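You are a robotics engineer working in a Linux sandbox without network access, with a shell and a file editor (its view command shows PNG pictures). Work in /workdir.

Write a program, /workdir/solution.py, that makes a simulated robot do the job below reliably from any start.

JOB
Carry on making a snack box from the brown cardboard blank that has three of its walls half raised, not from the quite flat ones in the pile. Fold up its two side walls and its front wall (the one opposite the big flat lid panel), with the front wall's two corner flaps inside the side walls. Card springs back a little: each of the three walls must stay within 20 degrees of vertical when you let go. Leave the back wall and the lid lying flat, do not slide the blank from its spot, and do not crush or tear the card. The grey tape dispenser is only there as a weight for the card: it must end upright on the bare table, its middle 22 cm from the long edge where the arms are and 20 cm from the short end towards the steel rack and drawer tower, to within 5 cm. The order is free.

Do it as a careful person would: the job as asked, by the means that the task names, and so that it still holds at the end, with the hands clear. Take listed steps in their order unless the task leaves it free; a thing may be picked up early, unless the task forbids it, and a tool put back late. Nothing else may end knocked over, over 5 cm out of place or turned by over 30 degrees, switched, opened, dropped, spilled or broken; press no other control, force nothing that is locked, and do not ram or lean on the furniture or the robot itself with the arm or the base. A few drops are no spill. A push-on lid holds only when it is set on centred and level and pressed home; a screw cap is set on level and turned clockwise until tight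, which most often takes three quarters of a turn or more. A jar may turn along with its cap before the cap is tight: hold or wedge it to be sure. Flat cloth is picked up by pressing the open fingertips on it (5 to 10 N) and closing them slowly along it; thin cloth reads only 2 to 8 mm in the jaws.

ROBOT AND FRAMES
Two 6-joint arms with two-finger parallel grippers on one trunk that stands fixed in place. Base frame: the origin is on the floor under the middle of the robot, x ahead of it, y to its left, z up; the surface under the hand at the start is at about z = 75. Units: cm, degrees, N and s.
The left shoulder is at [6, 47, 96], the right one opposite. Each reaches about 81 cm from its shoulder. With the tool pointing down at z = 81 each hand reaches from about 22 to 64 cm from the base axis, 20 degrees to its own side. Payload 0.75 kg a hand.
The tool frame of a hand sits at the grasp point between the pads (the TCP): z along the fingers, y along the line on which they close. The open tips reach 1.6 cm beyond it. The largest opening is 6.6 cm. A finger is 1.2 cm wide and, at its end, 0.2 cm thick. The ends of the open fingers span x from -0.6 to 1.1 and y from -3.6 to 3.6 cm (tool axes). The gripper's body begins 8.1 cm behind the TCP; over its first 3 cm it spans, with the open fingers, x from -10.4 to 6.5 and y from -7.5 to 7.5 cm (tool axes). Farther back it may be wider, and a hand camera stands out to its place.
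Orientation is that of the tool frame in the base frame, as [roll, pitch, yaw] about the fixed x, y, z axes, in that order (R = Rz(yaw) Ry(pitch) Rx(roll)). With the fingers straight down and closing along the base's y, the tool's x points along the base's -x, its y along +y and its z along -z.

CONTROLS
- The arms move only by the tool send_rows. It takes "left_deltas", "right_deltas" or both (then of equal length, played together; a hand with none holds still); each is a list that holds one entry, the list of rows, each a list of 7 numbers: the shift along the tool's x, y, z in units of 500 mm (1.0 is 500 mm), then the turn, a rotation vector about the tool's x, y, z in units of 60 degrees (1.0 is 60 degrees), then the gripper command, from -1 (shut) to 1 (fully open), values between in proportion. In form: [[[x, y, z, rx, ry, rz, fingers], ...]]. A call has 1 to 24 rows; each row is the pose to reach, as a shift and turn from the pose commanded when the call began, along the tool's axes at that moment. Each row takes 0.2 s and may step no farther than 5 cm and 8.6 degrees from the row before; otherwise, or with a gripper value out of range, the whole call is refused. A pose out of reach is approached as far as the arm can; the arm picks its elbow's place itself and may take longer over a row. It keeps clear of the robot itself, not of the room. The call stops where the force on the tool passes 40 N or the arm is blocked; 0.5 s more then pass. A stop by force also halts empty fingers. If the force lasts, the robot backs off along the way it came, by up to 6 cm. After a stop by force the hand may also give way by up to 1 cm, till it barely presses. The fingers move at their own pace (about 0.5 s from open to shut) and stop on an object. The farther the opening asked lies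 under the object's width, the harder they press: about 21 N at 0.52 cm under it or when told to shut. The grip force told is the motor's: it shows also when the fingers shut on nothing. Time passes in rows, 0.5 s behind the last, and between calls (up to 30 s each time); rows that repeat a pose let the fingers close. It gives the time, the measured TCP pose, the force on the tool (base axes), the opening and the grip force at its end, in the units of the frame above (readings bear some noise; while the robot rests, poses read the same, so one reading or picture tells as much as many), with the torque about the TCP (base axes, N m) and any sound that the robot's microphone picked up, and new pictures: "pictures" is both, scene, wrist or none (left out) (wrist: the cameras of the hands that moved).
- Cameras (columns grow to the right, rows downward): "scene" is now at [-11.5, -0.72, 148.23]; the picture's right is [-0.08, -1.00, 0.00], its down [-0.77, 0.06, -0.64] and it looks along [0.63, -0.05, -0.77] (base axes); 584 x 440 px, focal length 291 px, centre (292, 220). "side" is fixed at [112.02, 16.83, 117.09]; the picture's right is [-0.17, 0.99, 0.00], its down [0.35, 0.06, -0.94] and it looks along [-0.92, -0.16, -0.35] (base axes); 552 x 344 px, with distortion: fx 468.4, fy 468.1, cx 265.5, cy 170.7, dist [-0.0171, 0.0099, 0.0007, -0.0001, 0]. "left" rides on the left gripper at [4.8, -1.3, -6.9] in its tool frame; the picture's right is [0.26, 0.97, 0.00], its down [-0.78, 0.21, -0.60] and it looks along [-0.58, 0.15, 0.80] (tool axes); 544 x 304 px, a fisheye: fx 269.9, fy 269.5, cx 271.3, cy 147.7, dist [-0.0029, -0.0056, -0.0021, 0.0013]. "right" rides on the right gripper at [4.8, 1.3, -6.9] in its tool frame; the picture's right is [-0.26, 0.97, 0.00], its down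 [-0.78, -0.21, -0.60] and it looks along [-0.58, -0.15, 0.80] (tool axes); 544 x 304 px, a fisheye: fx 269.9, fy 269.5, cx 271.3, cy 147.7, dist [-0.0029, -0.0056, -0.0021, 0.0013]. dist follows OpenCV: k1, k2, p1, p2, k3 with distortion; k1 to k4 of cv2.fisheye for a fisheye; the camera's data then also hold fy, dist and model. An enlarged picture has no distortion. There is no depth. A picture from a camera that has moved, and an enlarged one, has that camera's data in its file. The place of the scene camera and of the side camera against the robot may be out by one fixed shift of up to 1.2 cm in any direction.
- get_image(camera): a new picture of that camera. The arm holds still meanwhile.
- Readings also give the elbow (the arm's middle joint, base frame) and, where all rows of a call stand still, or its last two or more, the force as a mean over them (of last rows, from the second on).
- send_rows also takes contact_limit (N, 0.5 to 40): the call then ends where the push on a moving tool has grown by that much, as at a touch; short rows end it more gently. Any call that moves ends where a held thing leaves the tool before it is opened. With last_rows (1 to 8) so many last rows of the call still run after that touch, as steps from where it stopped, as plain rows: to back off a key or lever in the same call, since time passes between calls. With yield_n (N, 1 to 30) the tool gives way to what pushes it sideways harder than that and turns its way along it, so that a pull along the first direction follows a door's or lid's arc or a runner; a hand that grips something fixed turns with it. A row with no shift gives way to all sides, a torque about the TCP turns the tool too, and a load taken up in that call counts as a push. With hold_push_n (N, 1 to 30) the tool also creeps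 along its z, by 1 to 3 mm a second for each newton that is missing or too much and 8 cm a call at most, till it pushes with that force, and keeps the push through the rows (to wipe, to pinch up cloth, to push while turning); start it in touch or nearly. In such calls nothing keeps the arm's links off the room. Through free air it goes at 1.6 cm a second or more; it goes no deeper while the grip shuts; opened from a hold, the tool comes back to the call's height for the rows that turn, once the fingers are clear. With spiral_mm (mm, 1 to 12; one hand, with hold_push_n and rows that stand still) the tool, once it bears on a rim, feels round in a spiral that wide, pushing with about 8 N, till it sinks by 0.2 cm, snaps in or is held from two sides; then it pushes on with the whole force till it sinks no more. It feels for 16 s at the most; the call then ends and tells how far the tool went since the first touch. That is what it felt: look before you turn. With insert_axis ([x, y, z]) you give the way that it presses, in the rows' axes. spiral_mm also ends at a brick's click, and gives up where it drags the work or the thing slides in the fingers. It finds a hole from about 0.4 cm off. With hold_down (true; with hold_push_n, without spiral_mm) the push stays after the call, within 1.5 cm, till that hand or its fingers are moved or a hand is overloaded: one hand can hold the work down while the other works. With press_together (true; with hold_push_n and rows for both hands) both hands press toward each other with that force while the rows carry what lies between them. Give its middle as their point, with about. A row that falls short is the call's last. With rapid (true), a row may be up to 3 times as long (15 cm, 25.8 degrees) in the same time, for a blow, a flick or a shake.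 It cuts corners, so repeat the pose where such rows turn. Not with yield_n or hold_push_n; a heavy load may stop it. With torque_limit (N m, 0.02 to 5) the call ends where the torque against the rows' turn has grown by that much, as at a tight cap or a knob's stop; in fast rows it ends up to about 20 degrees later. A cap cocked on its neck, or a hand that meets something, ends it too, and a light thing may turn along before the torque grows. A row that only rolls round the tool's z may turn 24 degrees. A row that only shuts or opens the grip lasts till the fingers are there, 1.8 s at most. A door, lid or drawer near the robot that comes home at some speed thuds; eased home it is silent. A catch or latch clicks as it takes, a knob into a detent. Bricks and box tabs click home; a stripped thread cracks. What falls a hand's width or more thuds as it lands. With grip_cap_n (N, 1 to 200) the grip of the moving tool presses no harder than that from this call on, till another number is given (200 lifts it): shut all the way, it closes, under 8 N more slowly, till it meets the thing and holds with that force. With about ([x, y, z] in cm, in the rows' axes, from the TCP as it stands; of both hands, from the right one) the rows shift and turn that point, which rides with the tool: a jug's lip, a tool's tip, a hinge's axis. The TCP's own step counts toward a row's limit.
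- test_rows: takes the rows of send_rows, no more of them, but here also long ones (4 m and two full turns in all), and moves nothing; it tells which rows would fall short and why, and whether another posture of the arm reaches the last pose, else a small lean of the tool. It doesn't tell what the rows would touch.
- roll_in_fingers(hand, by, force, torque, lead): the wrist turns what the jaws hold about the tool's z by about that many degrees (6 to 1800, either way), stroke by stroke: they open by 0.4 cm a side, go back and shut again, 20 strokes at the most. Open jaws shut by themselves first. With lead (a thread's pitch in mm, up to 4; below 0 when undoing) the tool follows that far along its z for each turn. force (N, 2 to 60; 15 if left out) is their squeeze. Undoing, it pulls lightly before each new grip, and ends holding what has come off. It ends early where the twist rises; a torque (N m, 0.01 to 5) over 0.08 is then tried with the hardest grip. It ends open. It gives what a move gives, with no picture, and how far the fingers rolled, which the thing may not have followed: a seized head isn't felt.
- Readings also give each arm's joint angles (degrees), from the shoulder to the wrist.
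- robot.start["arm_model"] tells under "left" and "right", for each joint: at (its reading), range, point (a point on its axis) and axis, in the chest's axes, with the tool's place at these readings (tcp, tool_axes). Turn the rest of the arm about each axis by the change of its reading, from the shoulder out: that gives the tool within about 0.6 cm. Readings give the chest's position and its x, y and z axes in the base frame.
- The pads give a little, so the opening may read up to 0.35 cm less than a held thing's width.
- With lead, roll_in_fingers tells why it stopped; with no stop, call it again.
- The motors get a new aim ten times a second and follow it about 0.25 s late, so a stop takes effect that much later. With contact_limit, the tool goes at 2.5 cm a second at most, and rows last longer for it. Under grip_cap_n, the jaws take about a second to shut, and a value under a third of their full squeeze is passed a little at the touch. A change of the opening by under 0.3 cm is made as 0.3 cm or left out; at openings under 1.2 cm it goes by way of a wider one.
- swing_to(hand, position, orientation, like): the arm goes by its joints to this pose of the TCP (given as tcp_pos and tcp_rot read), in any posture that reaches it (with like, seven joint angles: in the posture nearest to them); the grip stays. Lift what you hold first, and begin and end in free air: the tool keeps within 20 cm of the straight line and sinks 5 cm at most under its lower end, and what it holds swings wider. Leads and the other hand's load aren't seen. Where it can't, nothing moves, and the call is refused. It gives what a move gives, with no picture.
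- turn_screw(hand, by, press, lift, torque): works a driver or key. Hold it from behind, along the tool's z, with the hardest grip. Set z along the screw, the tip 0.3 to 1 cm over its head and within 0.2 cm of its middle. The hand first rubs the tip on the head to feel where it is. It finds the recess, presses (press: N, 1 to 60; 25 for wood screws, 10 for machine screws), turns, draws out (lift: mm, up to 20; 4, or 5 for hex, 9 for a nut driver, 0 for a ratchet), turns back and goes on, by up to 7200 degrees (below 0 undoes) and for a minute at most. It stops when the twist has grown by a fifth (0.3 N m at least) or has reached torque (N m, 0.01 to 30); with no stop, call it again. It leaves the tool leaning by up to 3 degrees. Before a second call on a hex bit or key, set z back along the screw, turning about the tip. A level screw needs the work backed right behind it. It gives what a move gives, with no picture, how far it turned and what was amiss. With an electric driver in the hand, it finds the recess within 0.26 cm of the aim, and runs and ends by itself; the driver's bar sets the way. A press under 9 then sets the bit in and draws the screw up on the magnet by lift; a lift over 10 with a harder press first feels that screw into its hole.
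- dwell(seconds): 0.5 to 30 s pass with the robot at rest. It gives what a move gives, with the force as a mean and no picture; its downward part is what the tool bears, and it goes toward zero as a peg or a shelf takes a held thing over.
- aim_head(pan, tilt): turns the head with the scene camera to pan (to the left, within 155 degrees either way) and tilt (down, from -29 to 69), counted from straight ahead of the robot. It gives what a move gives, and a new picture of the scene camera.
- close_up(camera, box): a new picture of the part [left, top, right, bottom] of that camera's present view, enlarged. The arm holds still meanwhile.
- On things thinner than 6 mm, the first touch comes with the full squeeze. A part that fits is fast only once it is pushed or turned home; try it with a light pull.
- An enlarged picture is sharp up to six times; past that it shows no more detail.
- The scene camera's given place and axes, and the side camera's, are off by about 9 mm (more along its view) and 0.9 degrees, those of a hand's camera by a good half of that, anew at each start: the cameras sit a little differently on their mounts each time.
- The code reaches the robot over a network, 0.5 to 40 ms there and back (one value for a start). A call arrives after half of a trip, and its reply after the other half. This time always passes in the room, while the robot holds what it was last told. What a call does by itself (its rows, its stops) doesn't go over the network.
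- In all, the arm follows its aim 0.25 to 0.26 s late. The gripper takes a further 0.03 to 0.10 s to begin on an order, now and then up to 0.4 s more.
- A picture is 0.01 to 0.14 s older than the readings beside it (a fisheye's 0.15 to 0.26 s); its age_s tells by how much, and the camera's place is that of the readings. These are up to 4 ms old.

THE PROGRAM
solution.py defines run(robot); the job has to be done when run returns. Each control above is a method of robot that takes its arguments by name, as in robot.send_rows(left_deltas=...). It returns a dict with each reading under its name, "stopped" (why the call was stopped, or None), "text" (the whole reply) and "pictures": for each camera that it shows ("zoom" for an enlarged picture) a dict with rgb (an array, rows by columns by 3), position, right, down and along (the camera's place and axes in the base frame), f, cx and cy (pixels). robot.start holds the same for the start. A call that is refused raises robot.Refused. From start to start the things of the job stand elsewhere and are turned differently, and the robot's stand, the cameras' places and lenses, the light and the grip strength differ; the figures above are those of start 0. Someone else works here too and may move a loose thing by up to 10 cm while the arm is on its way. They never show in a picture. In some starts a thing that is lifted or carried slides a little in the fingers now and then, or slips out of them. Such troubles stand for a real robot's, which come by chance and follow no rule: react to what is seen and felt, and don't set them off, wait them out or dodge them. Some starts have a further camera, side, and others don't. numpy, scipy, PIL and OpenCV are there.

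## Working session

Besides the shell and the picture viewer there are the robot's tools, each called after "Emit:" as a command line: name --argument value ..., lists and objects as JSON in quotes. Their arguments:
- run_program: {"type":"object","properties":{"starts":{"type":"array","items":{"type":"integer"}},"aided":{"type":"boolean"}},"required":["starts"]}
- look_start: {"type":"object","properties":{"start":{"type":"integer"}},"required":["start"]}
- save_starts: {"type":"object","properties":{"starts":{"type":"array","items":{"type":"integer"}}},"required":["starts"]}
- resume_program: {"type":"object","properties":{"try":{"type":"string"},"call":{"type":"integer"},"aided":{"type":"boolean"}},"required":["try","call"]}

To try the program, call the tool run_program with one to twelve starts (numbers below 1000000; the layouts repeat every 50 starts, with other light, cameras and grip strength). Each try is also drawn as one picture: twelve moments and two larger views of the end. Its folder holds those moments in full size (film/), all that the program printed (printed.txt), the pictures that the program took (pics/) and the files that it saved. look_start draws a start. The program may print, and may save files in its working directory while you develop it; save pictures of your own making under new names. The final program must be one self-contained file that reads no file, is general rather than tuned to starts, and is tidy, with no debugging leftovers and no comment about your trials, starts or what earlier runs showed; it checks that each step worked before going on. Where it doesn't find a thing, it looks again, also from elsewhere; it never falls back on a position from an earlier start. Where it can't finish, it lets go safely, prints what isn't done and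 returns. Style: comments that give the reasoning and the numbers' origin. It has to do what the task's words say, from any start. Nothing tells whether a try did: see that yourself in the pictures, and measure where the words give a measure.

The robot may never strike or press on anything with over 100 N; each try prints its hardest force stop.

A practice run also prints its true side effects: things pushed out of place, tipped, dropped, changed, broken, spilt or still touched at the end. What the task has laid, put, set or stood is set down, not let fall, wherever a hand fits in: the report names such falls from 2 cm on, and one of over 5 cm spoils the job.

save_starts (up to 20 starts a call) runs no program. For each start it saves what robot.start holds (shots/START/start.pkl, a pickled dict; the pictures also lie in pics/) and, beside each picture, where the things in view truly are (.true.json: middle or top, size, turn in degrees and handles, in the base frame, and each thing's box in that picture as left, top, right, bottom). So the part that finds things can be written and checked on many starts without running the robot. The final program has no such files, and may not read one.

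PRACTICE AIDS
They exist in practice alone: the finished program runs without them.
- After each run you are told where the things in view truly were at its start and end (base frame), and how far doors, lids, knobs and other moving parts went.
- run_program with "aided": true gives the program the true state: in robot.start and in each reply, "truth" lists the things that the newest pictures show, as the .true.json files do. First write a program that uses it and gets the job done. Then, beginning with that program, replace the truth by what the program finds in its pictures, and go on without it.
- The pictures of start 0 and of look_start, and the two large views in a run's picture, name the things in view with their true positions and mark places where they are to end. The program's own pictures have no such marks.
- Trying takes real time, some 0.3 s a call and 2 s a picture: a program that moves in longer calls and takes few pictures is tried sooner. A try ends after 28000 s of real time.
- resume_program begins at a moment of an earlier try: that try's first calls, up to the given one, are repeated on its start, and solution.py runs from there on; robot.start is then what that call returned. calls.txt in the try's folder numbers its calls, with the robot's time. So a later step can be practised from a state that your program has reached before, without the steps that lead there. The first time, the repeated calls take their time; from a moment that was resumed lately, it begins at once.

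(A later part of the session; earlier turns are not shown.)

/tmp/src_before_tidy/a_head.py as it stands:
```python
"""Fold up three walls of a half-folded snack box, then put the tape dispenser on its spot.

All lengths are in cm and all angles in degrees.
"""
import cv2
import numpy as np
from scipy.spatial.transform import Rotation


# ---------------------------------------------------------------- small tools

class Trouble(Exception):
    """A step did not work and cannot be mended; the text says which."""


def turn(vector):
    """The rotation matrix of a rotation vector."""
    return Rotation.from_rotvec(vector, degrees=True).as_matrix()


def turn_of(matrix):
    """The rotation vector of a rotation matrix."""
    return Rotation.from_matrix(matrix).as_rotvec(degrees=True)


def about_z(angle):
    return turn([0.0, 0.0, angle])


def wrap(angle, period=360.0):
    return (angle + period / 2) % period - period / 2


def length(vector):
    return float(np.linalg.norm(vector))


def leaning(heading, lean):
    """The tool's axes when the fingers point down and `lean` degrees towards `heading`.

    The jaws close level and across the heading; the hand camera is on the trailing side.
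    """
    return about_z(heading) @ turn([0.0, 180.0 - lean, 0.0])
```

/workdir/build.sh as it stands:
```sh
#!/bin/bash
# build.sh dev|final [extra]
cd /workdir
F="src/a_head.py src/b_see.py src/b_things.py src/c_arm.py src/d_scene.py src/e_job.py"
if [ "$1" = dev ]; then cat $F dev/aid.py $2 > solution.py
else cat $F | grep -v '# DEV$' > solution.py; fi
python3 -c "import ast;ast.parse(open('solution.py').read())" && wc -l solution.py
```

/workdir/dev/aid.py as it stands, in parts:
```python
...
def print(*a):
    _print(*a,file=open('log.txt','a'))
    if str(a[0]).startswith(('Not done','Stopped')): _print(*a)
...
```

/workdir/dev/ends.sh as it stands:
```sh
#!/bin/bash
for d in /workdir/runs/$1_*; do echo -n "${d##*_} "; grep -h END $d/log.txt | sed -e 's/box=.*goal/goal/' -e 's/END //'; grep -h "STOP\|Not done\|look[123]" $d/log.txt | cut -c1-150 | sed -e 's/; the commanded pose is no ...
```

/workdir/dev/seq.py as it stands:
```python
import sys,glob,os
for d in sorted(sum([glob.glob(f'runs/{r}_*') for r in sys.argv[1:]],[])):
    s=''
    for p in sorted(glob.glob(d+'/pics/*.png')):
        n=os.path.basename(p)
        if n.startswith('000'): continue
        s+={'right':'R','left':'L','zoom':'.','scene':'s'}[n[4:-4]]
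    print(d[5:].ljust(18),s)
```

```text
truly, at the start (base frame, cm): left wall middle [48.0, 4.9, 77.7], turned to 54.9 degrees (shut 90.0, open 0.0); right wall middle [48.0, -14.9, 77.7], turned to 54.9 degrees (shut 90.0, open 0.0); front wall middle [40.0, -5.0, 77.9], turned to 55.0 degrees (shut 90.0, open 0.0); tape dispenser middle [54.0, -5.0, 78.7], turned 0.0 degrees; packing table's front top [38.0, 7.0, 75.0], turned -90.0 degrees; front right corner flap middle [42.4, -12.8, 79.6], turned to 90.0 degrees (shut 90.0, open 0.0); front left corner flap middle [42.4, 2.8, 79.6], turned to 90.0 degrees (shut 90.0, open 0.0); front left locking tongue middle [44.5, 5.5, 78.6], turned to -0.0 degrees (shut 25.0, open 0.0); front right locking tongue middle [44.5, -15.5, 78.6], turned to -0.0 degrees (shut 25.0, open 0.0); back left locking tongue middle [51.5, 5.5, 78.6], turned to -0.0 degrees (shut 25.0, open 0.0); back right locking tongue middle [51.5, -15.5, 78.6], turned to -0.0 degrees (shut 25.0, open 0.0); half-folded box middle [48.0, -5.0, 75.0], turned 180.0 degrees; kitchen scale tare button middle [55.4, 24.3, 76.9], slid to -0.0 (shut 0.0, open 0.2); back left corner flap middle [57.3, 5.5, 75.1], turned to 0.1 degrees (shut 90.0, open 0.0); back right corner flap middle [57.3, -15.5, 75.1], turned to 0.1 degrees (shut 90.0, open 0.0); back wall middle [57.5, -5.0, 75.0], turned to 0.0 degrees (shut 90.0, open 0.0)
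truly, at the end (base frame, cm): left wall middle [48.1, 3.4, 78.3], turned to 82.5 degrees (shut 90.0, open 0.0); right wall middle [48.1, -13.6, 78.3], turned to 79.7 degrees (shut 90.0, open 0.0); front wall middle [41.5, -5.0, 78.5], turned to 80.7 degrees (shut 90.0, open 0.0); tape dispenser middle [44.9, 20.8, 78.6], turned 89.0 degrees; packing table's front top [38.0, 7.0, 75.0], turned -90.0 degrees; kitchen scale tare button middle [55.4, 24.3, 76.9], slid to -0.0 (shut 0.0, open 0.2); front right locking tongue middle [44.6, -13.8, 79.4], turned to -0.0 degrees (shut 25.0, open 0.0); front right corner flap middle [44.4, -12.8, 79.0], turned to 90.0 degrees (shut 90.0, open 0.0); back right locking tongue middle [51.6, -13.8, 79.4], turned to -0.0 degrees (shut 25.0, open 0.0); kitchen scale middle [64.0, 29.8, 75.9], turned -90.0 degrees; front left locking tongue middle [44.6, 3.6, 79.4], turned to -0.0 degrees (shut 25.0, open 0.0); front left corner flap middle [44.4, 2.6, 79.0], turned to 94.1 degrees (shut 90.0, open 0.0); back right corner flap middle [57.4, -15.5, 75.1], turned to 0.0 degrees (shut 90.0, open 0.0); back left locking tongue middle [51.6, 3.6, 79.4], turned to -0.0 degrees (shut 25.0, open 0.0)
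truly, parts that move: left wall turns from 90 (shut) to 0 (open) degrees: 54.9 at the start, 54.9 to 91.2 on the way, 82.5 at the end; right wall turns from 90 (shut) to 0 (open) degrees: 54.9 at the start, 54.9 to 89 on the way, 79.7 at the end; front wall turns from 90 (shut) to 0 (open) degrees: 55 at the start, 55 to 89.6 on the way, 80.7 at the end; front right corner flap turns from 90 (shut) to 0 (open) degrees: 90 at the start, 90 to 90 on the way, 90 at the end; front left corner flap turns from 90 (shut) to 0 (open) degrees: 90 at the start, 90 to 94.2 on the way, 94.1 at the end; front left locking tongue turns from 25 (shut) to 0 (open) degrees: -0 at the start, -0 to -0 on the way, -0 at the end; front right locking tongue turns from 25 (shut) to 0 (open) degrees: -0 at the start, -0 to -0 on the way, -0 at the end; back left locking tongue turns from 25 (shut) to 0 (open) degrees: -0 at the start, -0 to -0 on the way, -0 at the end
Done.

start 211560: the program ran to its end; ended at 189 s after 100 calls; force stops 0; side effects: none; picture: runs/029_start211560/film.png
truly, at the start (base frame, cm): left wall middle [48.0, -0.1, 77.7], turned to 54.9 degrees (shut 90.0, open 0.0); right wall middle [48.0, -19.9, 77.7], turned to 54.9 degrees (shut 90.0, open 0.0); front wall middle [40.0, -10.0, 77.9], turned to 55.0 degrees (shut 90.0, open 0.0); tape dispenser middle [54.0, -10.0, 78.7], turned 0.0 degrees; packing table's front top [38.0, 2.0, 75.0], turned -90.0 degrees; front right corner flap middle [42.4, -17.8, 79.6], turned to 90.0 degrees (shut 90.0, open 0.0); front right locking tongue middle [44.5, -20.5, 78.6], turned to -0.0 degrees (shut 25.0, open 0.0); back right locking tongue middle [51.5, -20.5, 78.6], turned to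 -0.0 degrees (shut 25.0, open 0.0); front left corner flap middle [42.4, -2.2, 79.6], turned to 90.0 degrees (shut 90.0, open 0.0); front left locking tongue middle [44.5, 0.5, 78.6], turned to -0.0 degrees (shut 25.0, open 0.0); half-folded box middle [48.0, -10.0, 75.0], turned 180.0 degrees; back left locking tongue middle [51.5, 0.5, 78.6], turned to -0.0 degrees (shut 25.0, open 0.0); back right corner flap middle [57.3, -20.5, 75.1], turned to 0.1 degrees (shut 90.0, open 0.0); kitchen scale tare button middle [50.5, 14.5, 76.9], slid to -0.0 (shut 0.0, open 0.2); back wall middle [57.5, -10.0, 75.0], turned to 0.0 degrees (shut 90.0, open 0.0); back left corner flap middle [57.3, 0.5, 75.1], turned to 0.1 degrees (shut 90.0, open 0.0)
truly, at the end (base frame, cm): left wall middle [48.0, -1.4, 78.3], turned to 79.3 degrees (shut 90.0, open 0.0); right wall middle [48.0, -18.5, 78.3], turned to 81.9 degrees (shut 90.0, open 0.0); front wall middle [41.5, -10.0, 78.5], turned to 81.2 degrees (shut 90.0, open 0.0); tape dispenser middle [44.1, 15.8, 78.6], turned 89.0 degrees; packing table's front top [38.0, 2.0, 75.0], turned -90.0 degrees; front right locking tongue middle [44.5, -18.6, 79.4], turned to -0.0 degrees (shut 25.0, open 0.0); front right corner flap middle [44.3, -17.7, 78.9], turned to 92.5 degrees (shut 90.0, open 0.0); back right locking tongue middle [51.5, -18.6, 79.4], turned to -0.0 degrees (shut 25.0, open 0.0); kitchen scale tare button middle [50.5, 14.5, 76.9], slid to -0.0 (shut 0.0, open 0.2); back right corner flap middle [57.3, -20.5, 75.1], turned to 0.0 degrees (shut 90.0, open 0.0); half-folded box middle [48.0, -10.0, 75.0], turned 180.0 degrees; kitchen scale middle [59.1, 20.0, 75.9], turned -90.0 degrees; front left corner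 flap middle [44.4, -2.2, 78.9], turned to 90.0 degrees (shut 90.0, open 0.0); front left locking tongue middle [44.5, -1.2, 79.4], turned to -0.0 degrees (shut 25.0, open 0.0)
truly, parts that move: left wall turns from 90 (shut) to 0 (open) degrees: 54.9 at the start, 54.9 to 88.3 on the way, 79.3 at the end; right wall turns from 90 (shut) to 0 (open) degrees: 54.9 at the start, 54.9 to 90.5 on the way, 81.9 at the end; front wall turns from 90 (shut) to 0 (open) degrees: 55 at the start, 55 to 89.5 on the way, 81.2 at the end; front right corner flap turns from 90 (shut) to 0 (open) degrees: 90 at the start, 90 to 92.7 on the way, 92.5 at the end; front right locking tongue turns from 25 (shut) to 0 (open) degrees: -0 at the start, -0 to -0 on the way, -0 at the end; back right locking tongue turns from 25 (shut) to 0 (open) degrees: -0 at the start, -0 to -0 on the way, -0 at the end; front left corner flap turns from 90 (shut) to 0 (open) degrees: 90 at the start, 90 to 90 on the way, 90 at the end; front left locking tongue turns from 25 (shut) to 0 (open) degrees: -0 at the start, -0 to -0 on the way, -0 at the end
Done.

start 80275: the program ran to its end; ended at 260 s after 142 calls; force stops 0; side effects: none; picture: runs/029_start80275/film.png
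truly, at the start (base frame, cm): left wall middle [48.0, -0.1, 77.7], turned to 54.7 degrees (shut 90.0, open 0.0); right wall middle [48.0, -19.9, 77.7], turned to 55.1 degrees (shut 90.0, open 0.0); front wall middle [40.0, -10.0, 77.9], turned to 55.2 degrees (shut 90.0, open 0.0); tape dispenser middle [54.0, -10.0, 78.7], turned 0.0 degrees; packing table's front top [38.0, 2.0, 75.0], turned -90.0 degrees; front right locking tongue middle [44.5, -20.5, 78.7], turned to -0.0 degrees (shut 25.0, open 0.0); back right locking tongue middle [51.5, -20.5, 78.7], turned to -0.0 degrees (shut 25.0, open 0.0); front right corner flap middle [42.4, -17.8, 79.6], turned to 90.0 degrees (shut 90.0, open 0.0); front left corner flap middle [42.4, -2.2, 79.6], turned to 90.0 degrees (shut 90.0, open 0.0); front left locking tongue middle [44.5, 0.5, 78.6], turned to -0.0 degrees (shut 25.0, open 0.0); kitchen scale tare button middle [39.7, 14.5, 76.9], slid to -0.0 (shut 0.0, open 0.2); back right corner flap middle [57.3, -20.5, 75.1], turned to 0.8 degrees (shut 90.0, open 0.0); back left locking tongue middle [51.5, 0.5, 78.6], turned to -0.0 degrees (shut 25.0, open 0.0); half-folded box middle [48.0, -10.0, 75.0], turned 180.0 degrees; kitchen scale middle [48.3, 20.0, 75.9], turned -90.0 degrees; right lid skirt middle [66.7, -20.6, 75.1], turned to 1.2 degrees (shut 90.0, open 0.0)
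truly, at the end (base frame, cm): left wall middle [48.0, -1.4, 78.3], turned to 79.8 degrees (shut 90.0, open 0.0); right wall middle [48.0, -18.6, 78.3], turned to 80.1 degrees (shut 90.0, open 0.0); front wall middle [41.4, -10.0, 78.4], turned to 80.1 degrees (shut 90.0, open 0.0); tape dispenser middle [44.3, 12.4, 78.6], turned 164.0 degrees; packing table's front top [38.0, 2.0, 75.0], turned -90.0 degrees; front right locking tongue middle [44.5, -18.8, 79.4], turned to -0.0 degrees (shut 25.0, open 0.0); front right corner flap middle [44.3, -17.9, 79.0], turned to 90.0 degrees (shut 90.0, open 0.0); kitchen scale tare button middle [39.7, 20.3, 76.9], slid to -0.0 (shut 0.0, open 0.2); back right locking tongue middle [51.5, -18.8, 79.4], turned to -0.0 degrees (shut 25.0, open 0.0); kitchen scale middle [49.4, 23.3, 75.9], turned -106.0 degrees; back right corner flap middle [57.3, -20.5, 75.1], turned to 0.6 degrees (shut 90.0, open 0.0); half-folded box middle [48.0, -10.0, 75.1], turned 180.0 degrees; front left corner flap middle [44.3, -2.2, 79.0], turned to 90.0 degrees (shut 90.0, open 0.0); front left locking tongue middle [44.5, -1.2, 79.4], turned to -0.0 degrees (shut 25.0, open 0.0)
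truly, parts that move: left wall turns from 90 (shut) to 0 (open) degrees: 54.7 at the start, 54.6 to 88.7 on the way, 79.8 at the end; right wall turns from 90 (shut) to 0 (open) degrees: 55.1 at the start, 55.1 to 89.4 on the way, 80.1 at the end; front wall turns from 90 (shut) to 0 (open) degrees: 55.2 at the start, 55.2 to 88.7 on the way, 80.1 at the end; front right locking tongue turns from 25 (shut) to 0 (open) degrees: -0 at the start, -0 to -0 on the way, -0 at the end; back right locking tongue turns from 25 (shut) to 0 (open) degrees: -0 at the start, -0 to -0 on the way, -0 at the end; front right corner flap turns from 90 (shut) to 0 (open) degrees: 90 at the start, 90 to 90 on the way, 90 at the end; front left corner flap turns from 90 (shut) to 0 (open) degrees: 90 at the start, 90 to 90 on the way, 90 at the end; front left locking tongue turns from 25 (shut) to 0 (open) degrees: -0 at the start, -0 to -0 on the way, -0 at the end
Done.
```

```bash
cd /workdir; python3 dev/seq.py 029; ./build.sh dev
```

```text
029_start211560    s......R....R....L........RR....LL......
029_start368094    s......R....R....L........RR....LL......
029_start41758     s......R....R....L........RR....LL......
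029_start423996    s......R....R....L........RR....LL......
029_start688267    s......R....R....L........RR....LL......
029_start785348    s......R....R....L....L........RR....LL......
029_start80275     s......R....R....L........L..L..RR....LL......
029_start840618    s......R....R....L....L........L..RR....LL......
029_start848861    s......R....R....L........RR....LL......
029_start859751    s......R....R....L........RR....RR....RR....RR....LL......
029_start924252    s......R....R....L........L..L..RR....LL....LL......
029_start943112    s......R....R....L........RR....LL......
1303 solution.py
```

Emit:
run_program --starts '[755623,859751]' --aided true

```text
start 755623: the program ran to its end; ended at 219 s after 120 calls; force stops 0; side effects: none; picture: runs/030_start755623/film.png
truly, at the start (base frame, cm): left wall middle [48.0, -0.1, 77.7], turned to 54.9 degrees (shut 90.0, open 0.0); right wall middle [48.0, -19.9, 77.7], turned to 54.8 degrees (shut 90.0, open 0.0); front wall middle [40.0, -10.0, 77.9], turned to 54.8 degrees (shut 90.0, open 0.0); tape dispenser middle [54.0, -10.0, 78.7], turned 0.0 degrees; packing table's front top [38.0, 2.0, 75.0], turned -90.0 degrees; front left corner flap middle [42.4, -2.2, 79.6], turned to 90.0 degrees (shut 90.0, open 0.0); front left locking tongue middle [44.5, 0.5, 78.6], turned to -0.0 degrees (shut 25.0, open 0.0); front right locking tongue middle [44.5, -20.5, 78.6], turned to -0.0 degrees (shut 25.0, open 0.0); front right corner flap middle [42.4, -17.8, 79.6], turned to 90.0 degrees (shut 90.0, open 0.0); kitchen scale tare button middle [42.6, 14.5, 76.9], slid to -0.0 (shut 0.0, open 0.2); back right locking tongue middle [51.5, -20.5, 78.6], turned to -0.0 degrees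 (shut 25.0, open 0.0); back left locking tongue middle [51.5, 0.5, 78.6], turned to -0.0 degrees (shut 25.0, open 0.0); kitchen scale middle [51.2, 20.0, 75.9], turned -90.0 degrees; half-folded box middle [48.0, -10.0, 75.0], turned 180.0 degrees; back right corner flap middle [57.3, -20.5, 75.1], turned to 0.1 degrees (shut 90.0, open 0.0); back left corner flap middle [57.3, 0.5, 75.1], turned to 0.2 degrees (shut 90.0, open 0.0)
truly, at the end (base frame, cm): left wall middle [48.0, -1.4, 78.3], turned to 79.3 degrees (shut 90.0, open 0.0); right wall middle [48.0, -18.6, 78.3], turned to 79.6 degrees (shut 90.0, open 0.0); front wall middle [41.6, -10.0, 78.5], turned to 82.9 degrees (shut 90.0, open 0.0); tape dispenser middle [44.5, 12.6, 78.6], turned 165.0 degrees; packing table's front top [38.0, 2.0, 75.0], turned -90.0 degrees; kitchen scale tare button middle [42.2, 20.0, 76.9], slid to -0.0 (shut 0.0, open 0.2); front right locking tongue middle [44.5, -18.8, 79.4], turned to -0.0 degrees (shut 25.0, open 0.0); front right corner flap middle [44.5, -17.8, 78.9], turned to 90.0 degrees (shut 90.0, open 0.0); kitchen scale middle [51.9, 23.1, 75.9], turned -105.0 degrees; back right locking tongue middle [51.5, -18.8, 79.4], turned to -0.0 degrees (shut 25.0, open 0.0); back right corner flap middle [57.3, -20.5, 75.1], turned to 0.0 degrees (shut 90.0, open 0.0); half-folded box middle [48.0, -10.0, 75.0], turned 180.0 degrees
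truly, parts that move: left wall turns from 90 (shut) to 0 (open) degrees: 54.9 at the start, 54.8 to 88.4 on the way, 79.3 at the end; right wall turns from 90 (shut) to 0 (open) degrees: 54.8 at the start, 54.7 to 88.8 on the way, 79.6 at the end; front wall turns from 90 (shut) to 0 (open) degrees: 54.8 at the start, 54.8 to 91.3 on the way, 82.9 at the end; front left corner flap turns from 90 (shut) to 0 (open) degrees: 90 at the start, 90 to 90 on the way, 90 at the end; front left locking tongue turns from 25 (shut) to 0 (open) degrees: -0 at the start, -0 to -0 on the way, -0 at the end; front right locking tongue turns from 25 (shut) to 0 (open) degrees: -0 at the start, -0 to -0 on the way, -0 at the end; front right corner flap turns from 90 (shut) to 0 (open) degrees: 90 at the start, 90 to 90 on the way, 90 at the end; kitchen scale tare button slides from 0 (shut) to 2 (open) mm: -0 at the start, -0 to -0 on the way, -0 at the end

start 859751: the program ran to its end; ended at 191 s after 104 calls; force stops 0; side effects: none; picture: runs/030_start859751/film.png
truly, at the start (base frame, cm): left wall middle [48.0, 4.9, 77.7], turned to 54.9 degrees (shut 90.0, open 0.0); right wall middle [48.0, -14.9, 77.7], turned to 54.9 degrees (shut 90.0, open 0.0); front wall middle [40.0, -5.0, 77.9], turned to 55.0 degrees (shut 90.0, open 0.0); tape dispenser middle [54.0, -5.0, 78.7], turned 0.0 degrees; packing table's front top [38.0, 7.0, 75.0], turned -90.0 degrees; front left locking tongue middle [44.5, 5.5, 78.6], turned to -0.0 degrees (shut 25.0, open 0.0); front left corner flap middle [42.4, 2.8, 79.6], turned to 90.0 degrees (shut 90.0, open 0.0); kitchen scale tare button middle [49.1, 19.5, 76.9], slid to -0.0 (shut 0.0, open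 0.2); back left locking tongue middle [51.5, 5.5, 78.6], turned to -0.0 degrees (shut 25.0, open 0.0); back left corner flap middle [57.3, 5.5, 75.1], turned to 0.1 degrees (shut 90.0, open 0.0); front right corner flap middle [42.4, -12.8, 79.6], turned to 90.0 degrees (shut 90.0, open 0.0); half-folded box middle [48.0, -5.0, 75.0], turned 180.0 degrees; front right locking tongue middle [44.5, -15.5, 78.6], turned to -0.0 degrees (shut 25.0, open 0.0); kitchen scale middle [57.7, 25.0, 75.9], turned -90.0 degrees; back right locking tongue middle [51.5, -15.5, 78.6], turned to -0.0 degrees (shut 25.0, open 0.0); back wall middle [57.5, -5.0, 75.0], turned to 0.0 degrees (shut 90.0, open 0.0)
truly, at the end (base frame, cm): left wall middle [48.0, 3.7, 78.3], turned to 79.2 degrees (shut 90.0, open 0.0); right wall middle [48.0, -13.5, 78.3], turned to 80.3 degrees (shut 90.0, open 0.0); front wall middle [41.6, -5.0, 78.5], turned to 82.1 degrees (shut 90.0, open 0.0); tape dispenser middle [43.1, 20.7, 78.6], turned 90.0 degrees; packing table's front top [38.0, 7.0, 75.0], turned -90.0 degrees; front right locking tongue middle [44.5, -13.7, 79.4], turned to -0.0 degrees (shut 25.0, open 0.0); kitchen scale tare button middle [49.1, 19.5, 76.9], slid to -0.0 (shut 0.0, open 0.2); front right corner flap middle [44.5, -12.8, 78.9], turned to 90.0 degrees (shut 90.0, open 0.0); back right locking tongue middle [51.5, -13.7, 79.4], turned to -0.0 degrees (shut 25.0, open 0.0); kitchen scale middle [57.7, 25.0, 75.9], turned -90.0 degrees; front left locking tongue middle [44.5, 3.9, 79.4], turned to -0.0 degrees (shut 25.0, open 0.0); front left corner flap middle [44.5, 2.9, 78.9], turned to 90.0 degrees (shut 90.0, open 0.0); back right corner flap middle [57.4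, -15.5, 75.1], turned to 0.0 degrees (shut 90.0, open 0.0)
truly, parts that move: left wall turns from 90 (shut) to 0 (open) degrees: 54.9 at the start, 54.9 to 88 on the way, 79.2 at the end; right wall turns from 90 (shut) to 0 (open) degrees: 54.9 at the start, 54.9 to 89.6 on the way, 80.3 at the end; front wall turns from 90 (shut) to 0 (open) degrees: 55 at the start, 55 to 90.5 on the way, 82.1 at the end; front left locking tongue turns from 25 (shut) to 0 (open) degrees: -0 at the start, -0 to -0 on the way, -0 at the end; front left corner flap turns from 90 (shut) to 0 (open) degrees: 90 at the start, 90 to 90 on the way, 90 at the end; kitchen scale tare button slides from 0 (shut) to 2 (open) mm: -0 at the start, -0 to -0 on the way, -0 at the end; back left locking tongue turns from 25 (shut) to 0 (open) degrees: -0 at the start, -0 to -0 on the way, -0 at the end; back left corner flap turns from 90 (shut) to 0 (open) degrees: 0.1 at the start, 0 to 0.1 on the way, 0.1 at the end
```

```bash
cd /workdir && cp /tmp/final_v1.py solution.py; dev/ends.sh 030; for s in 755623 859751; do echo $s; grep "sight\|shut\|pushed\|found disp" runs/030_start$s/log.txt | sed -e 's/ sd .*//; s/ box=.*disp/ disp/; s/ scale=.*//; s/miss \[[^]]*\]//' | cut -c1-130; done
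```

```text
start755623 t=217 calls 120 stops 0 Fmax 24 pitch 24 seen [83.0, 80.0, 79.0] F=82.9 R=79.6 L=79.3 goal 3.44 scale 3.18/-15 box 0.00
start859751 t=188 calls 104 stops 0 Fmax 24 pitch 20 seen [83.0, 81.0, 79.0] F=82.1 R=80.3 L=79.2 goal 1.92 scale 0.00/0 box 0.00
755623
[7] found dispenser look0 0.58 [53.23 -9.18 -0.65] err [0.06 0.01 0.01]
[11] sight right blank  sup 0.52 0.55 mount 0.76
[16] pushed front  lean 25 slack 17.1 F 15 gap 0.00 F=91.3 R=54.7 L=54.9 disp=[54.0,-10.0,78.7],0.0,0
[23] found dispenser look0 0.56 [53.28 -9.18 -0.63] err [0.11 0.   0.02]
[25] sight right blank  sup 0.52 0.49 mount 0.76
[29] pushed right  lean 25 slack 16.8 F 18 gap 0.00 F=83.3 R=88.8 L=54.8 disp=[54.0,-10.0,78.7],0.0,0
[36] found dispenser look0 0.56 [53.27 -9.18 -0.67] err [ 0.1   0.   -0.01]
[38] sight left blank  sup 0.56 0.51 mount 0.62
[46] pushed left  lean 30 slack 7.3 F 22 gap 0.00 F=83.1 R=79.8 L=88.4 disp=[54.0,-10.0,78.7],0.0,0
[53] found dispenser look0 0.57 [53.28 -9.18 -0.67] err [ 0.11  0.   -0.01]
[59] sight left scale  sup 0.65 0.77 mount 0.69
[68] pushed scale 3.1  lean 20 slack 17.5 F 18 gap 0.00 F=83.1 R=79.8 L=79.5 disp=[54.0,-10.0,78.7],0.0,0
[75] sight right dispenser  sup 0.44 0.52 mount 0.76
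[78] sight right dispenser  sup 0.46 0.49 mount 0.76
[81] shut  lean 40 slack 8.9 F 7 gap 1.87 F=83.0 R=79.7 L=79.3 disp=[54.0,-10.0,78.7],0.0,0
[94] found dispenser look0 0.65 [30.65 12.05 89.55] err [0.05 0.08 0.21]
[98] sight left dispenser  sup 0.61 0.64 mount 0.69
[101] sight left dispenser  sup 0.60 0.60 mount 0.69
[104] shut  lean 20 slack 22.7 F 9 gap 1.89 F=82.9 R=79.6 L=79.3 disp=[31.2,10.9,78.6],90.0,0
[116] found dispenser look0 0.60 [ 43.89  13.53 164.67] err [-0.04  0.01  0.33]
859751
[7] found dispenser look0 0.55 [54.71 -5.04  0.53] err [ 0.02 -0.01 -0.15]
[11] sight right blank  sup 0.49 0.54 mount 0.73
[18] pushed front  lean 25 slack 13.7 F 15 gap 0.00 F=90.5 R=54.9 L=54.9 disp=[54.0,-5.0,78.7],0.0,0
[25] found dispenser look0 0.53 [54.75 -5.05  0.51] err [ 0.06 -0.01 -0.16]
[27] sight right blank  sup 0.56 0.55 mount 0.73
[31] pushed right  lean 25 slack 15.5 F 15 gap 0.00 F=82.7 R=89.6 L=54.9 disp=[54.0,-5.0,78.7],0.0,0
[38] found dispenser look0 0.55 [54.74 -5.05  0.53] err [ 0.05 -0.01 -0.15]
[40] sight left blank  sup 0.59 0.57 mount 0.64
[44] pushed left  lean 25 slack 8.4 F 23 gap 0.00 F=82.5 R=80.5 L=88.0 disp=[54.0,-5.0,78.7],0.0,0
[51] found dispenser look0 0.56 [54.74 -5.05  0.58] err [ 0.05 -0.01 -0.1 ]
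[57] sight right dispenser  sup 0.49 0.53 mount 0.73
[60] sight right dispenser  sup 0.48 0.56 mount 0.73
[63] shut  lean 54 slack 8.3 F 20 gap 1.87 F=82.2 R=80.3 L=79.3 disp=[54.0,-5.0,78.7],0.0,0
[76] found dispenser look0 0.68 [32.05 14.83 92.14] err [-0.01  0.13 -0.53]
[80] sight left dispenser  sup 0.61 0.65 mount 0.64
[83] sight left dispenser  sup 0.56 0.62 mount 0.64
[88] shut  lean 20 slack 24.6 F 13 gap 1.87 F=82.1 R=80.3 L=79.2 disp=[31.6,15.0,78.6],92.0,0
[100] found dispenser look0 0.66 [43.46 20.65 90.11] err [-0.02  0.11 -0.57]
```

```bash
cd /workdir && awk '$1>=52 && $1<=130 {printf "%s:%s:%s ", $1,$2,substr($4,1,4)}' runs/029_start859751/calls.txt; python3 - <<'EOF'
import glob,cv2,numpy as np
P=[p for p in sorted(glob.glob('/workdir/runs/029_start859751/pics/*.png')) if '000_' not in p]
R=[i for i,p in enumerate(P) if 'right' in p][2:]
rows=[]
for a,b in zip(R[::2],R[1::2]):
    rows.append(np.hstack([cv2.resize(cv2.imread(p),(400,224)) for p in (P[a],P[b])]+[cv2.resize(cv2.imread(P[b+2]),(300,224))]))
print([P[i][-13:] for i in R])
cv2.imwrite('/workdir/view/s.png',np.vstack(rows))
EOF
```

```text
52:97.0:clos 53:97.4:clos 54:97.8:clos 55:98.4:clos 56:98.6:clos 57:99.5:clos 58:104.1:send 59:104.2:get_ 60:109.4:send 61:111.5:send 62:111.6:get_ 63:114.9:send 64:116.8:send 65:119.1:send 66:121.5:send 67:123.2:send 68:125.2:send 69:127.1:send 70:130.7:send 71:130.8:clos 72:131.3:clos 73:131.6:clos 74:132.3:clos 75:137.0:send 76:137.1:get_ 77:141.7:send 78:143.8:send 79:143.8:get_ 80:146.9:send 81:148.6:send 82:150.8:send 83:153.7:send 84:155.4:send 85:157.4:send 86:159.3:send 87:163.1:send 88:163.2:clos 89:163.7:clos 90:163.9:clos 91:164.3:clos 92:169.3:send 93:169.3:get_ 94:172.9:send 95:175.1:send 96:175.1:get_ 97:177.9:send 98:179.3:send 99:180.4:send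 100:181.8:send 101:183.2:send 102:184.9:send 103:186.6:send 104:189.0:send 105:192.8:send 106:192.9:clos 107:193.3:clos 108:193.7:clos 109:194.2:clos 110:199.1:send 111:199.1:get_ 112:202.8:send 113:205.0:send 114:205.0:get_ 115:207.9:send 116:209.1:send 117:210.4:send 118:212.0:send 119:213.3:send 120:215.3:send 121:217.4:send 122:222.0:send 123:227.4:send 124:228.9:send 125:233.3:send 126:235.7:send 127:237.4:send 128:239.3:send 129:241.3:send 130:242.9:send ['074_right.png', '078_right.png', '095_right.png', '098_right.png', '115_right.png', '119_right.png', '136_right.png', '140_right.png']
```

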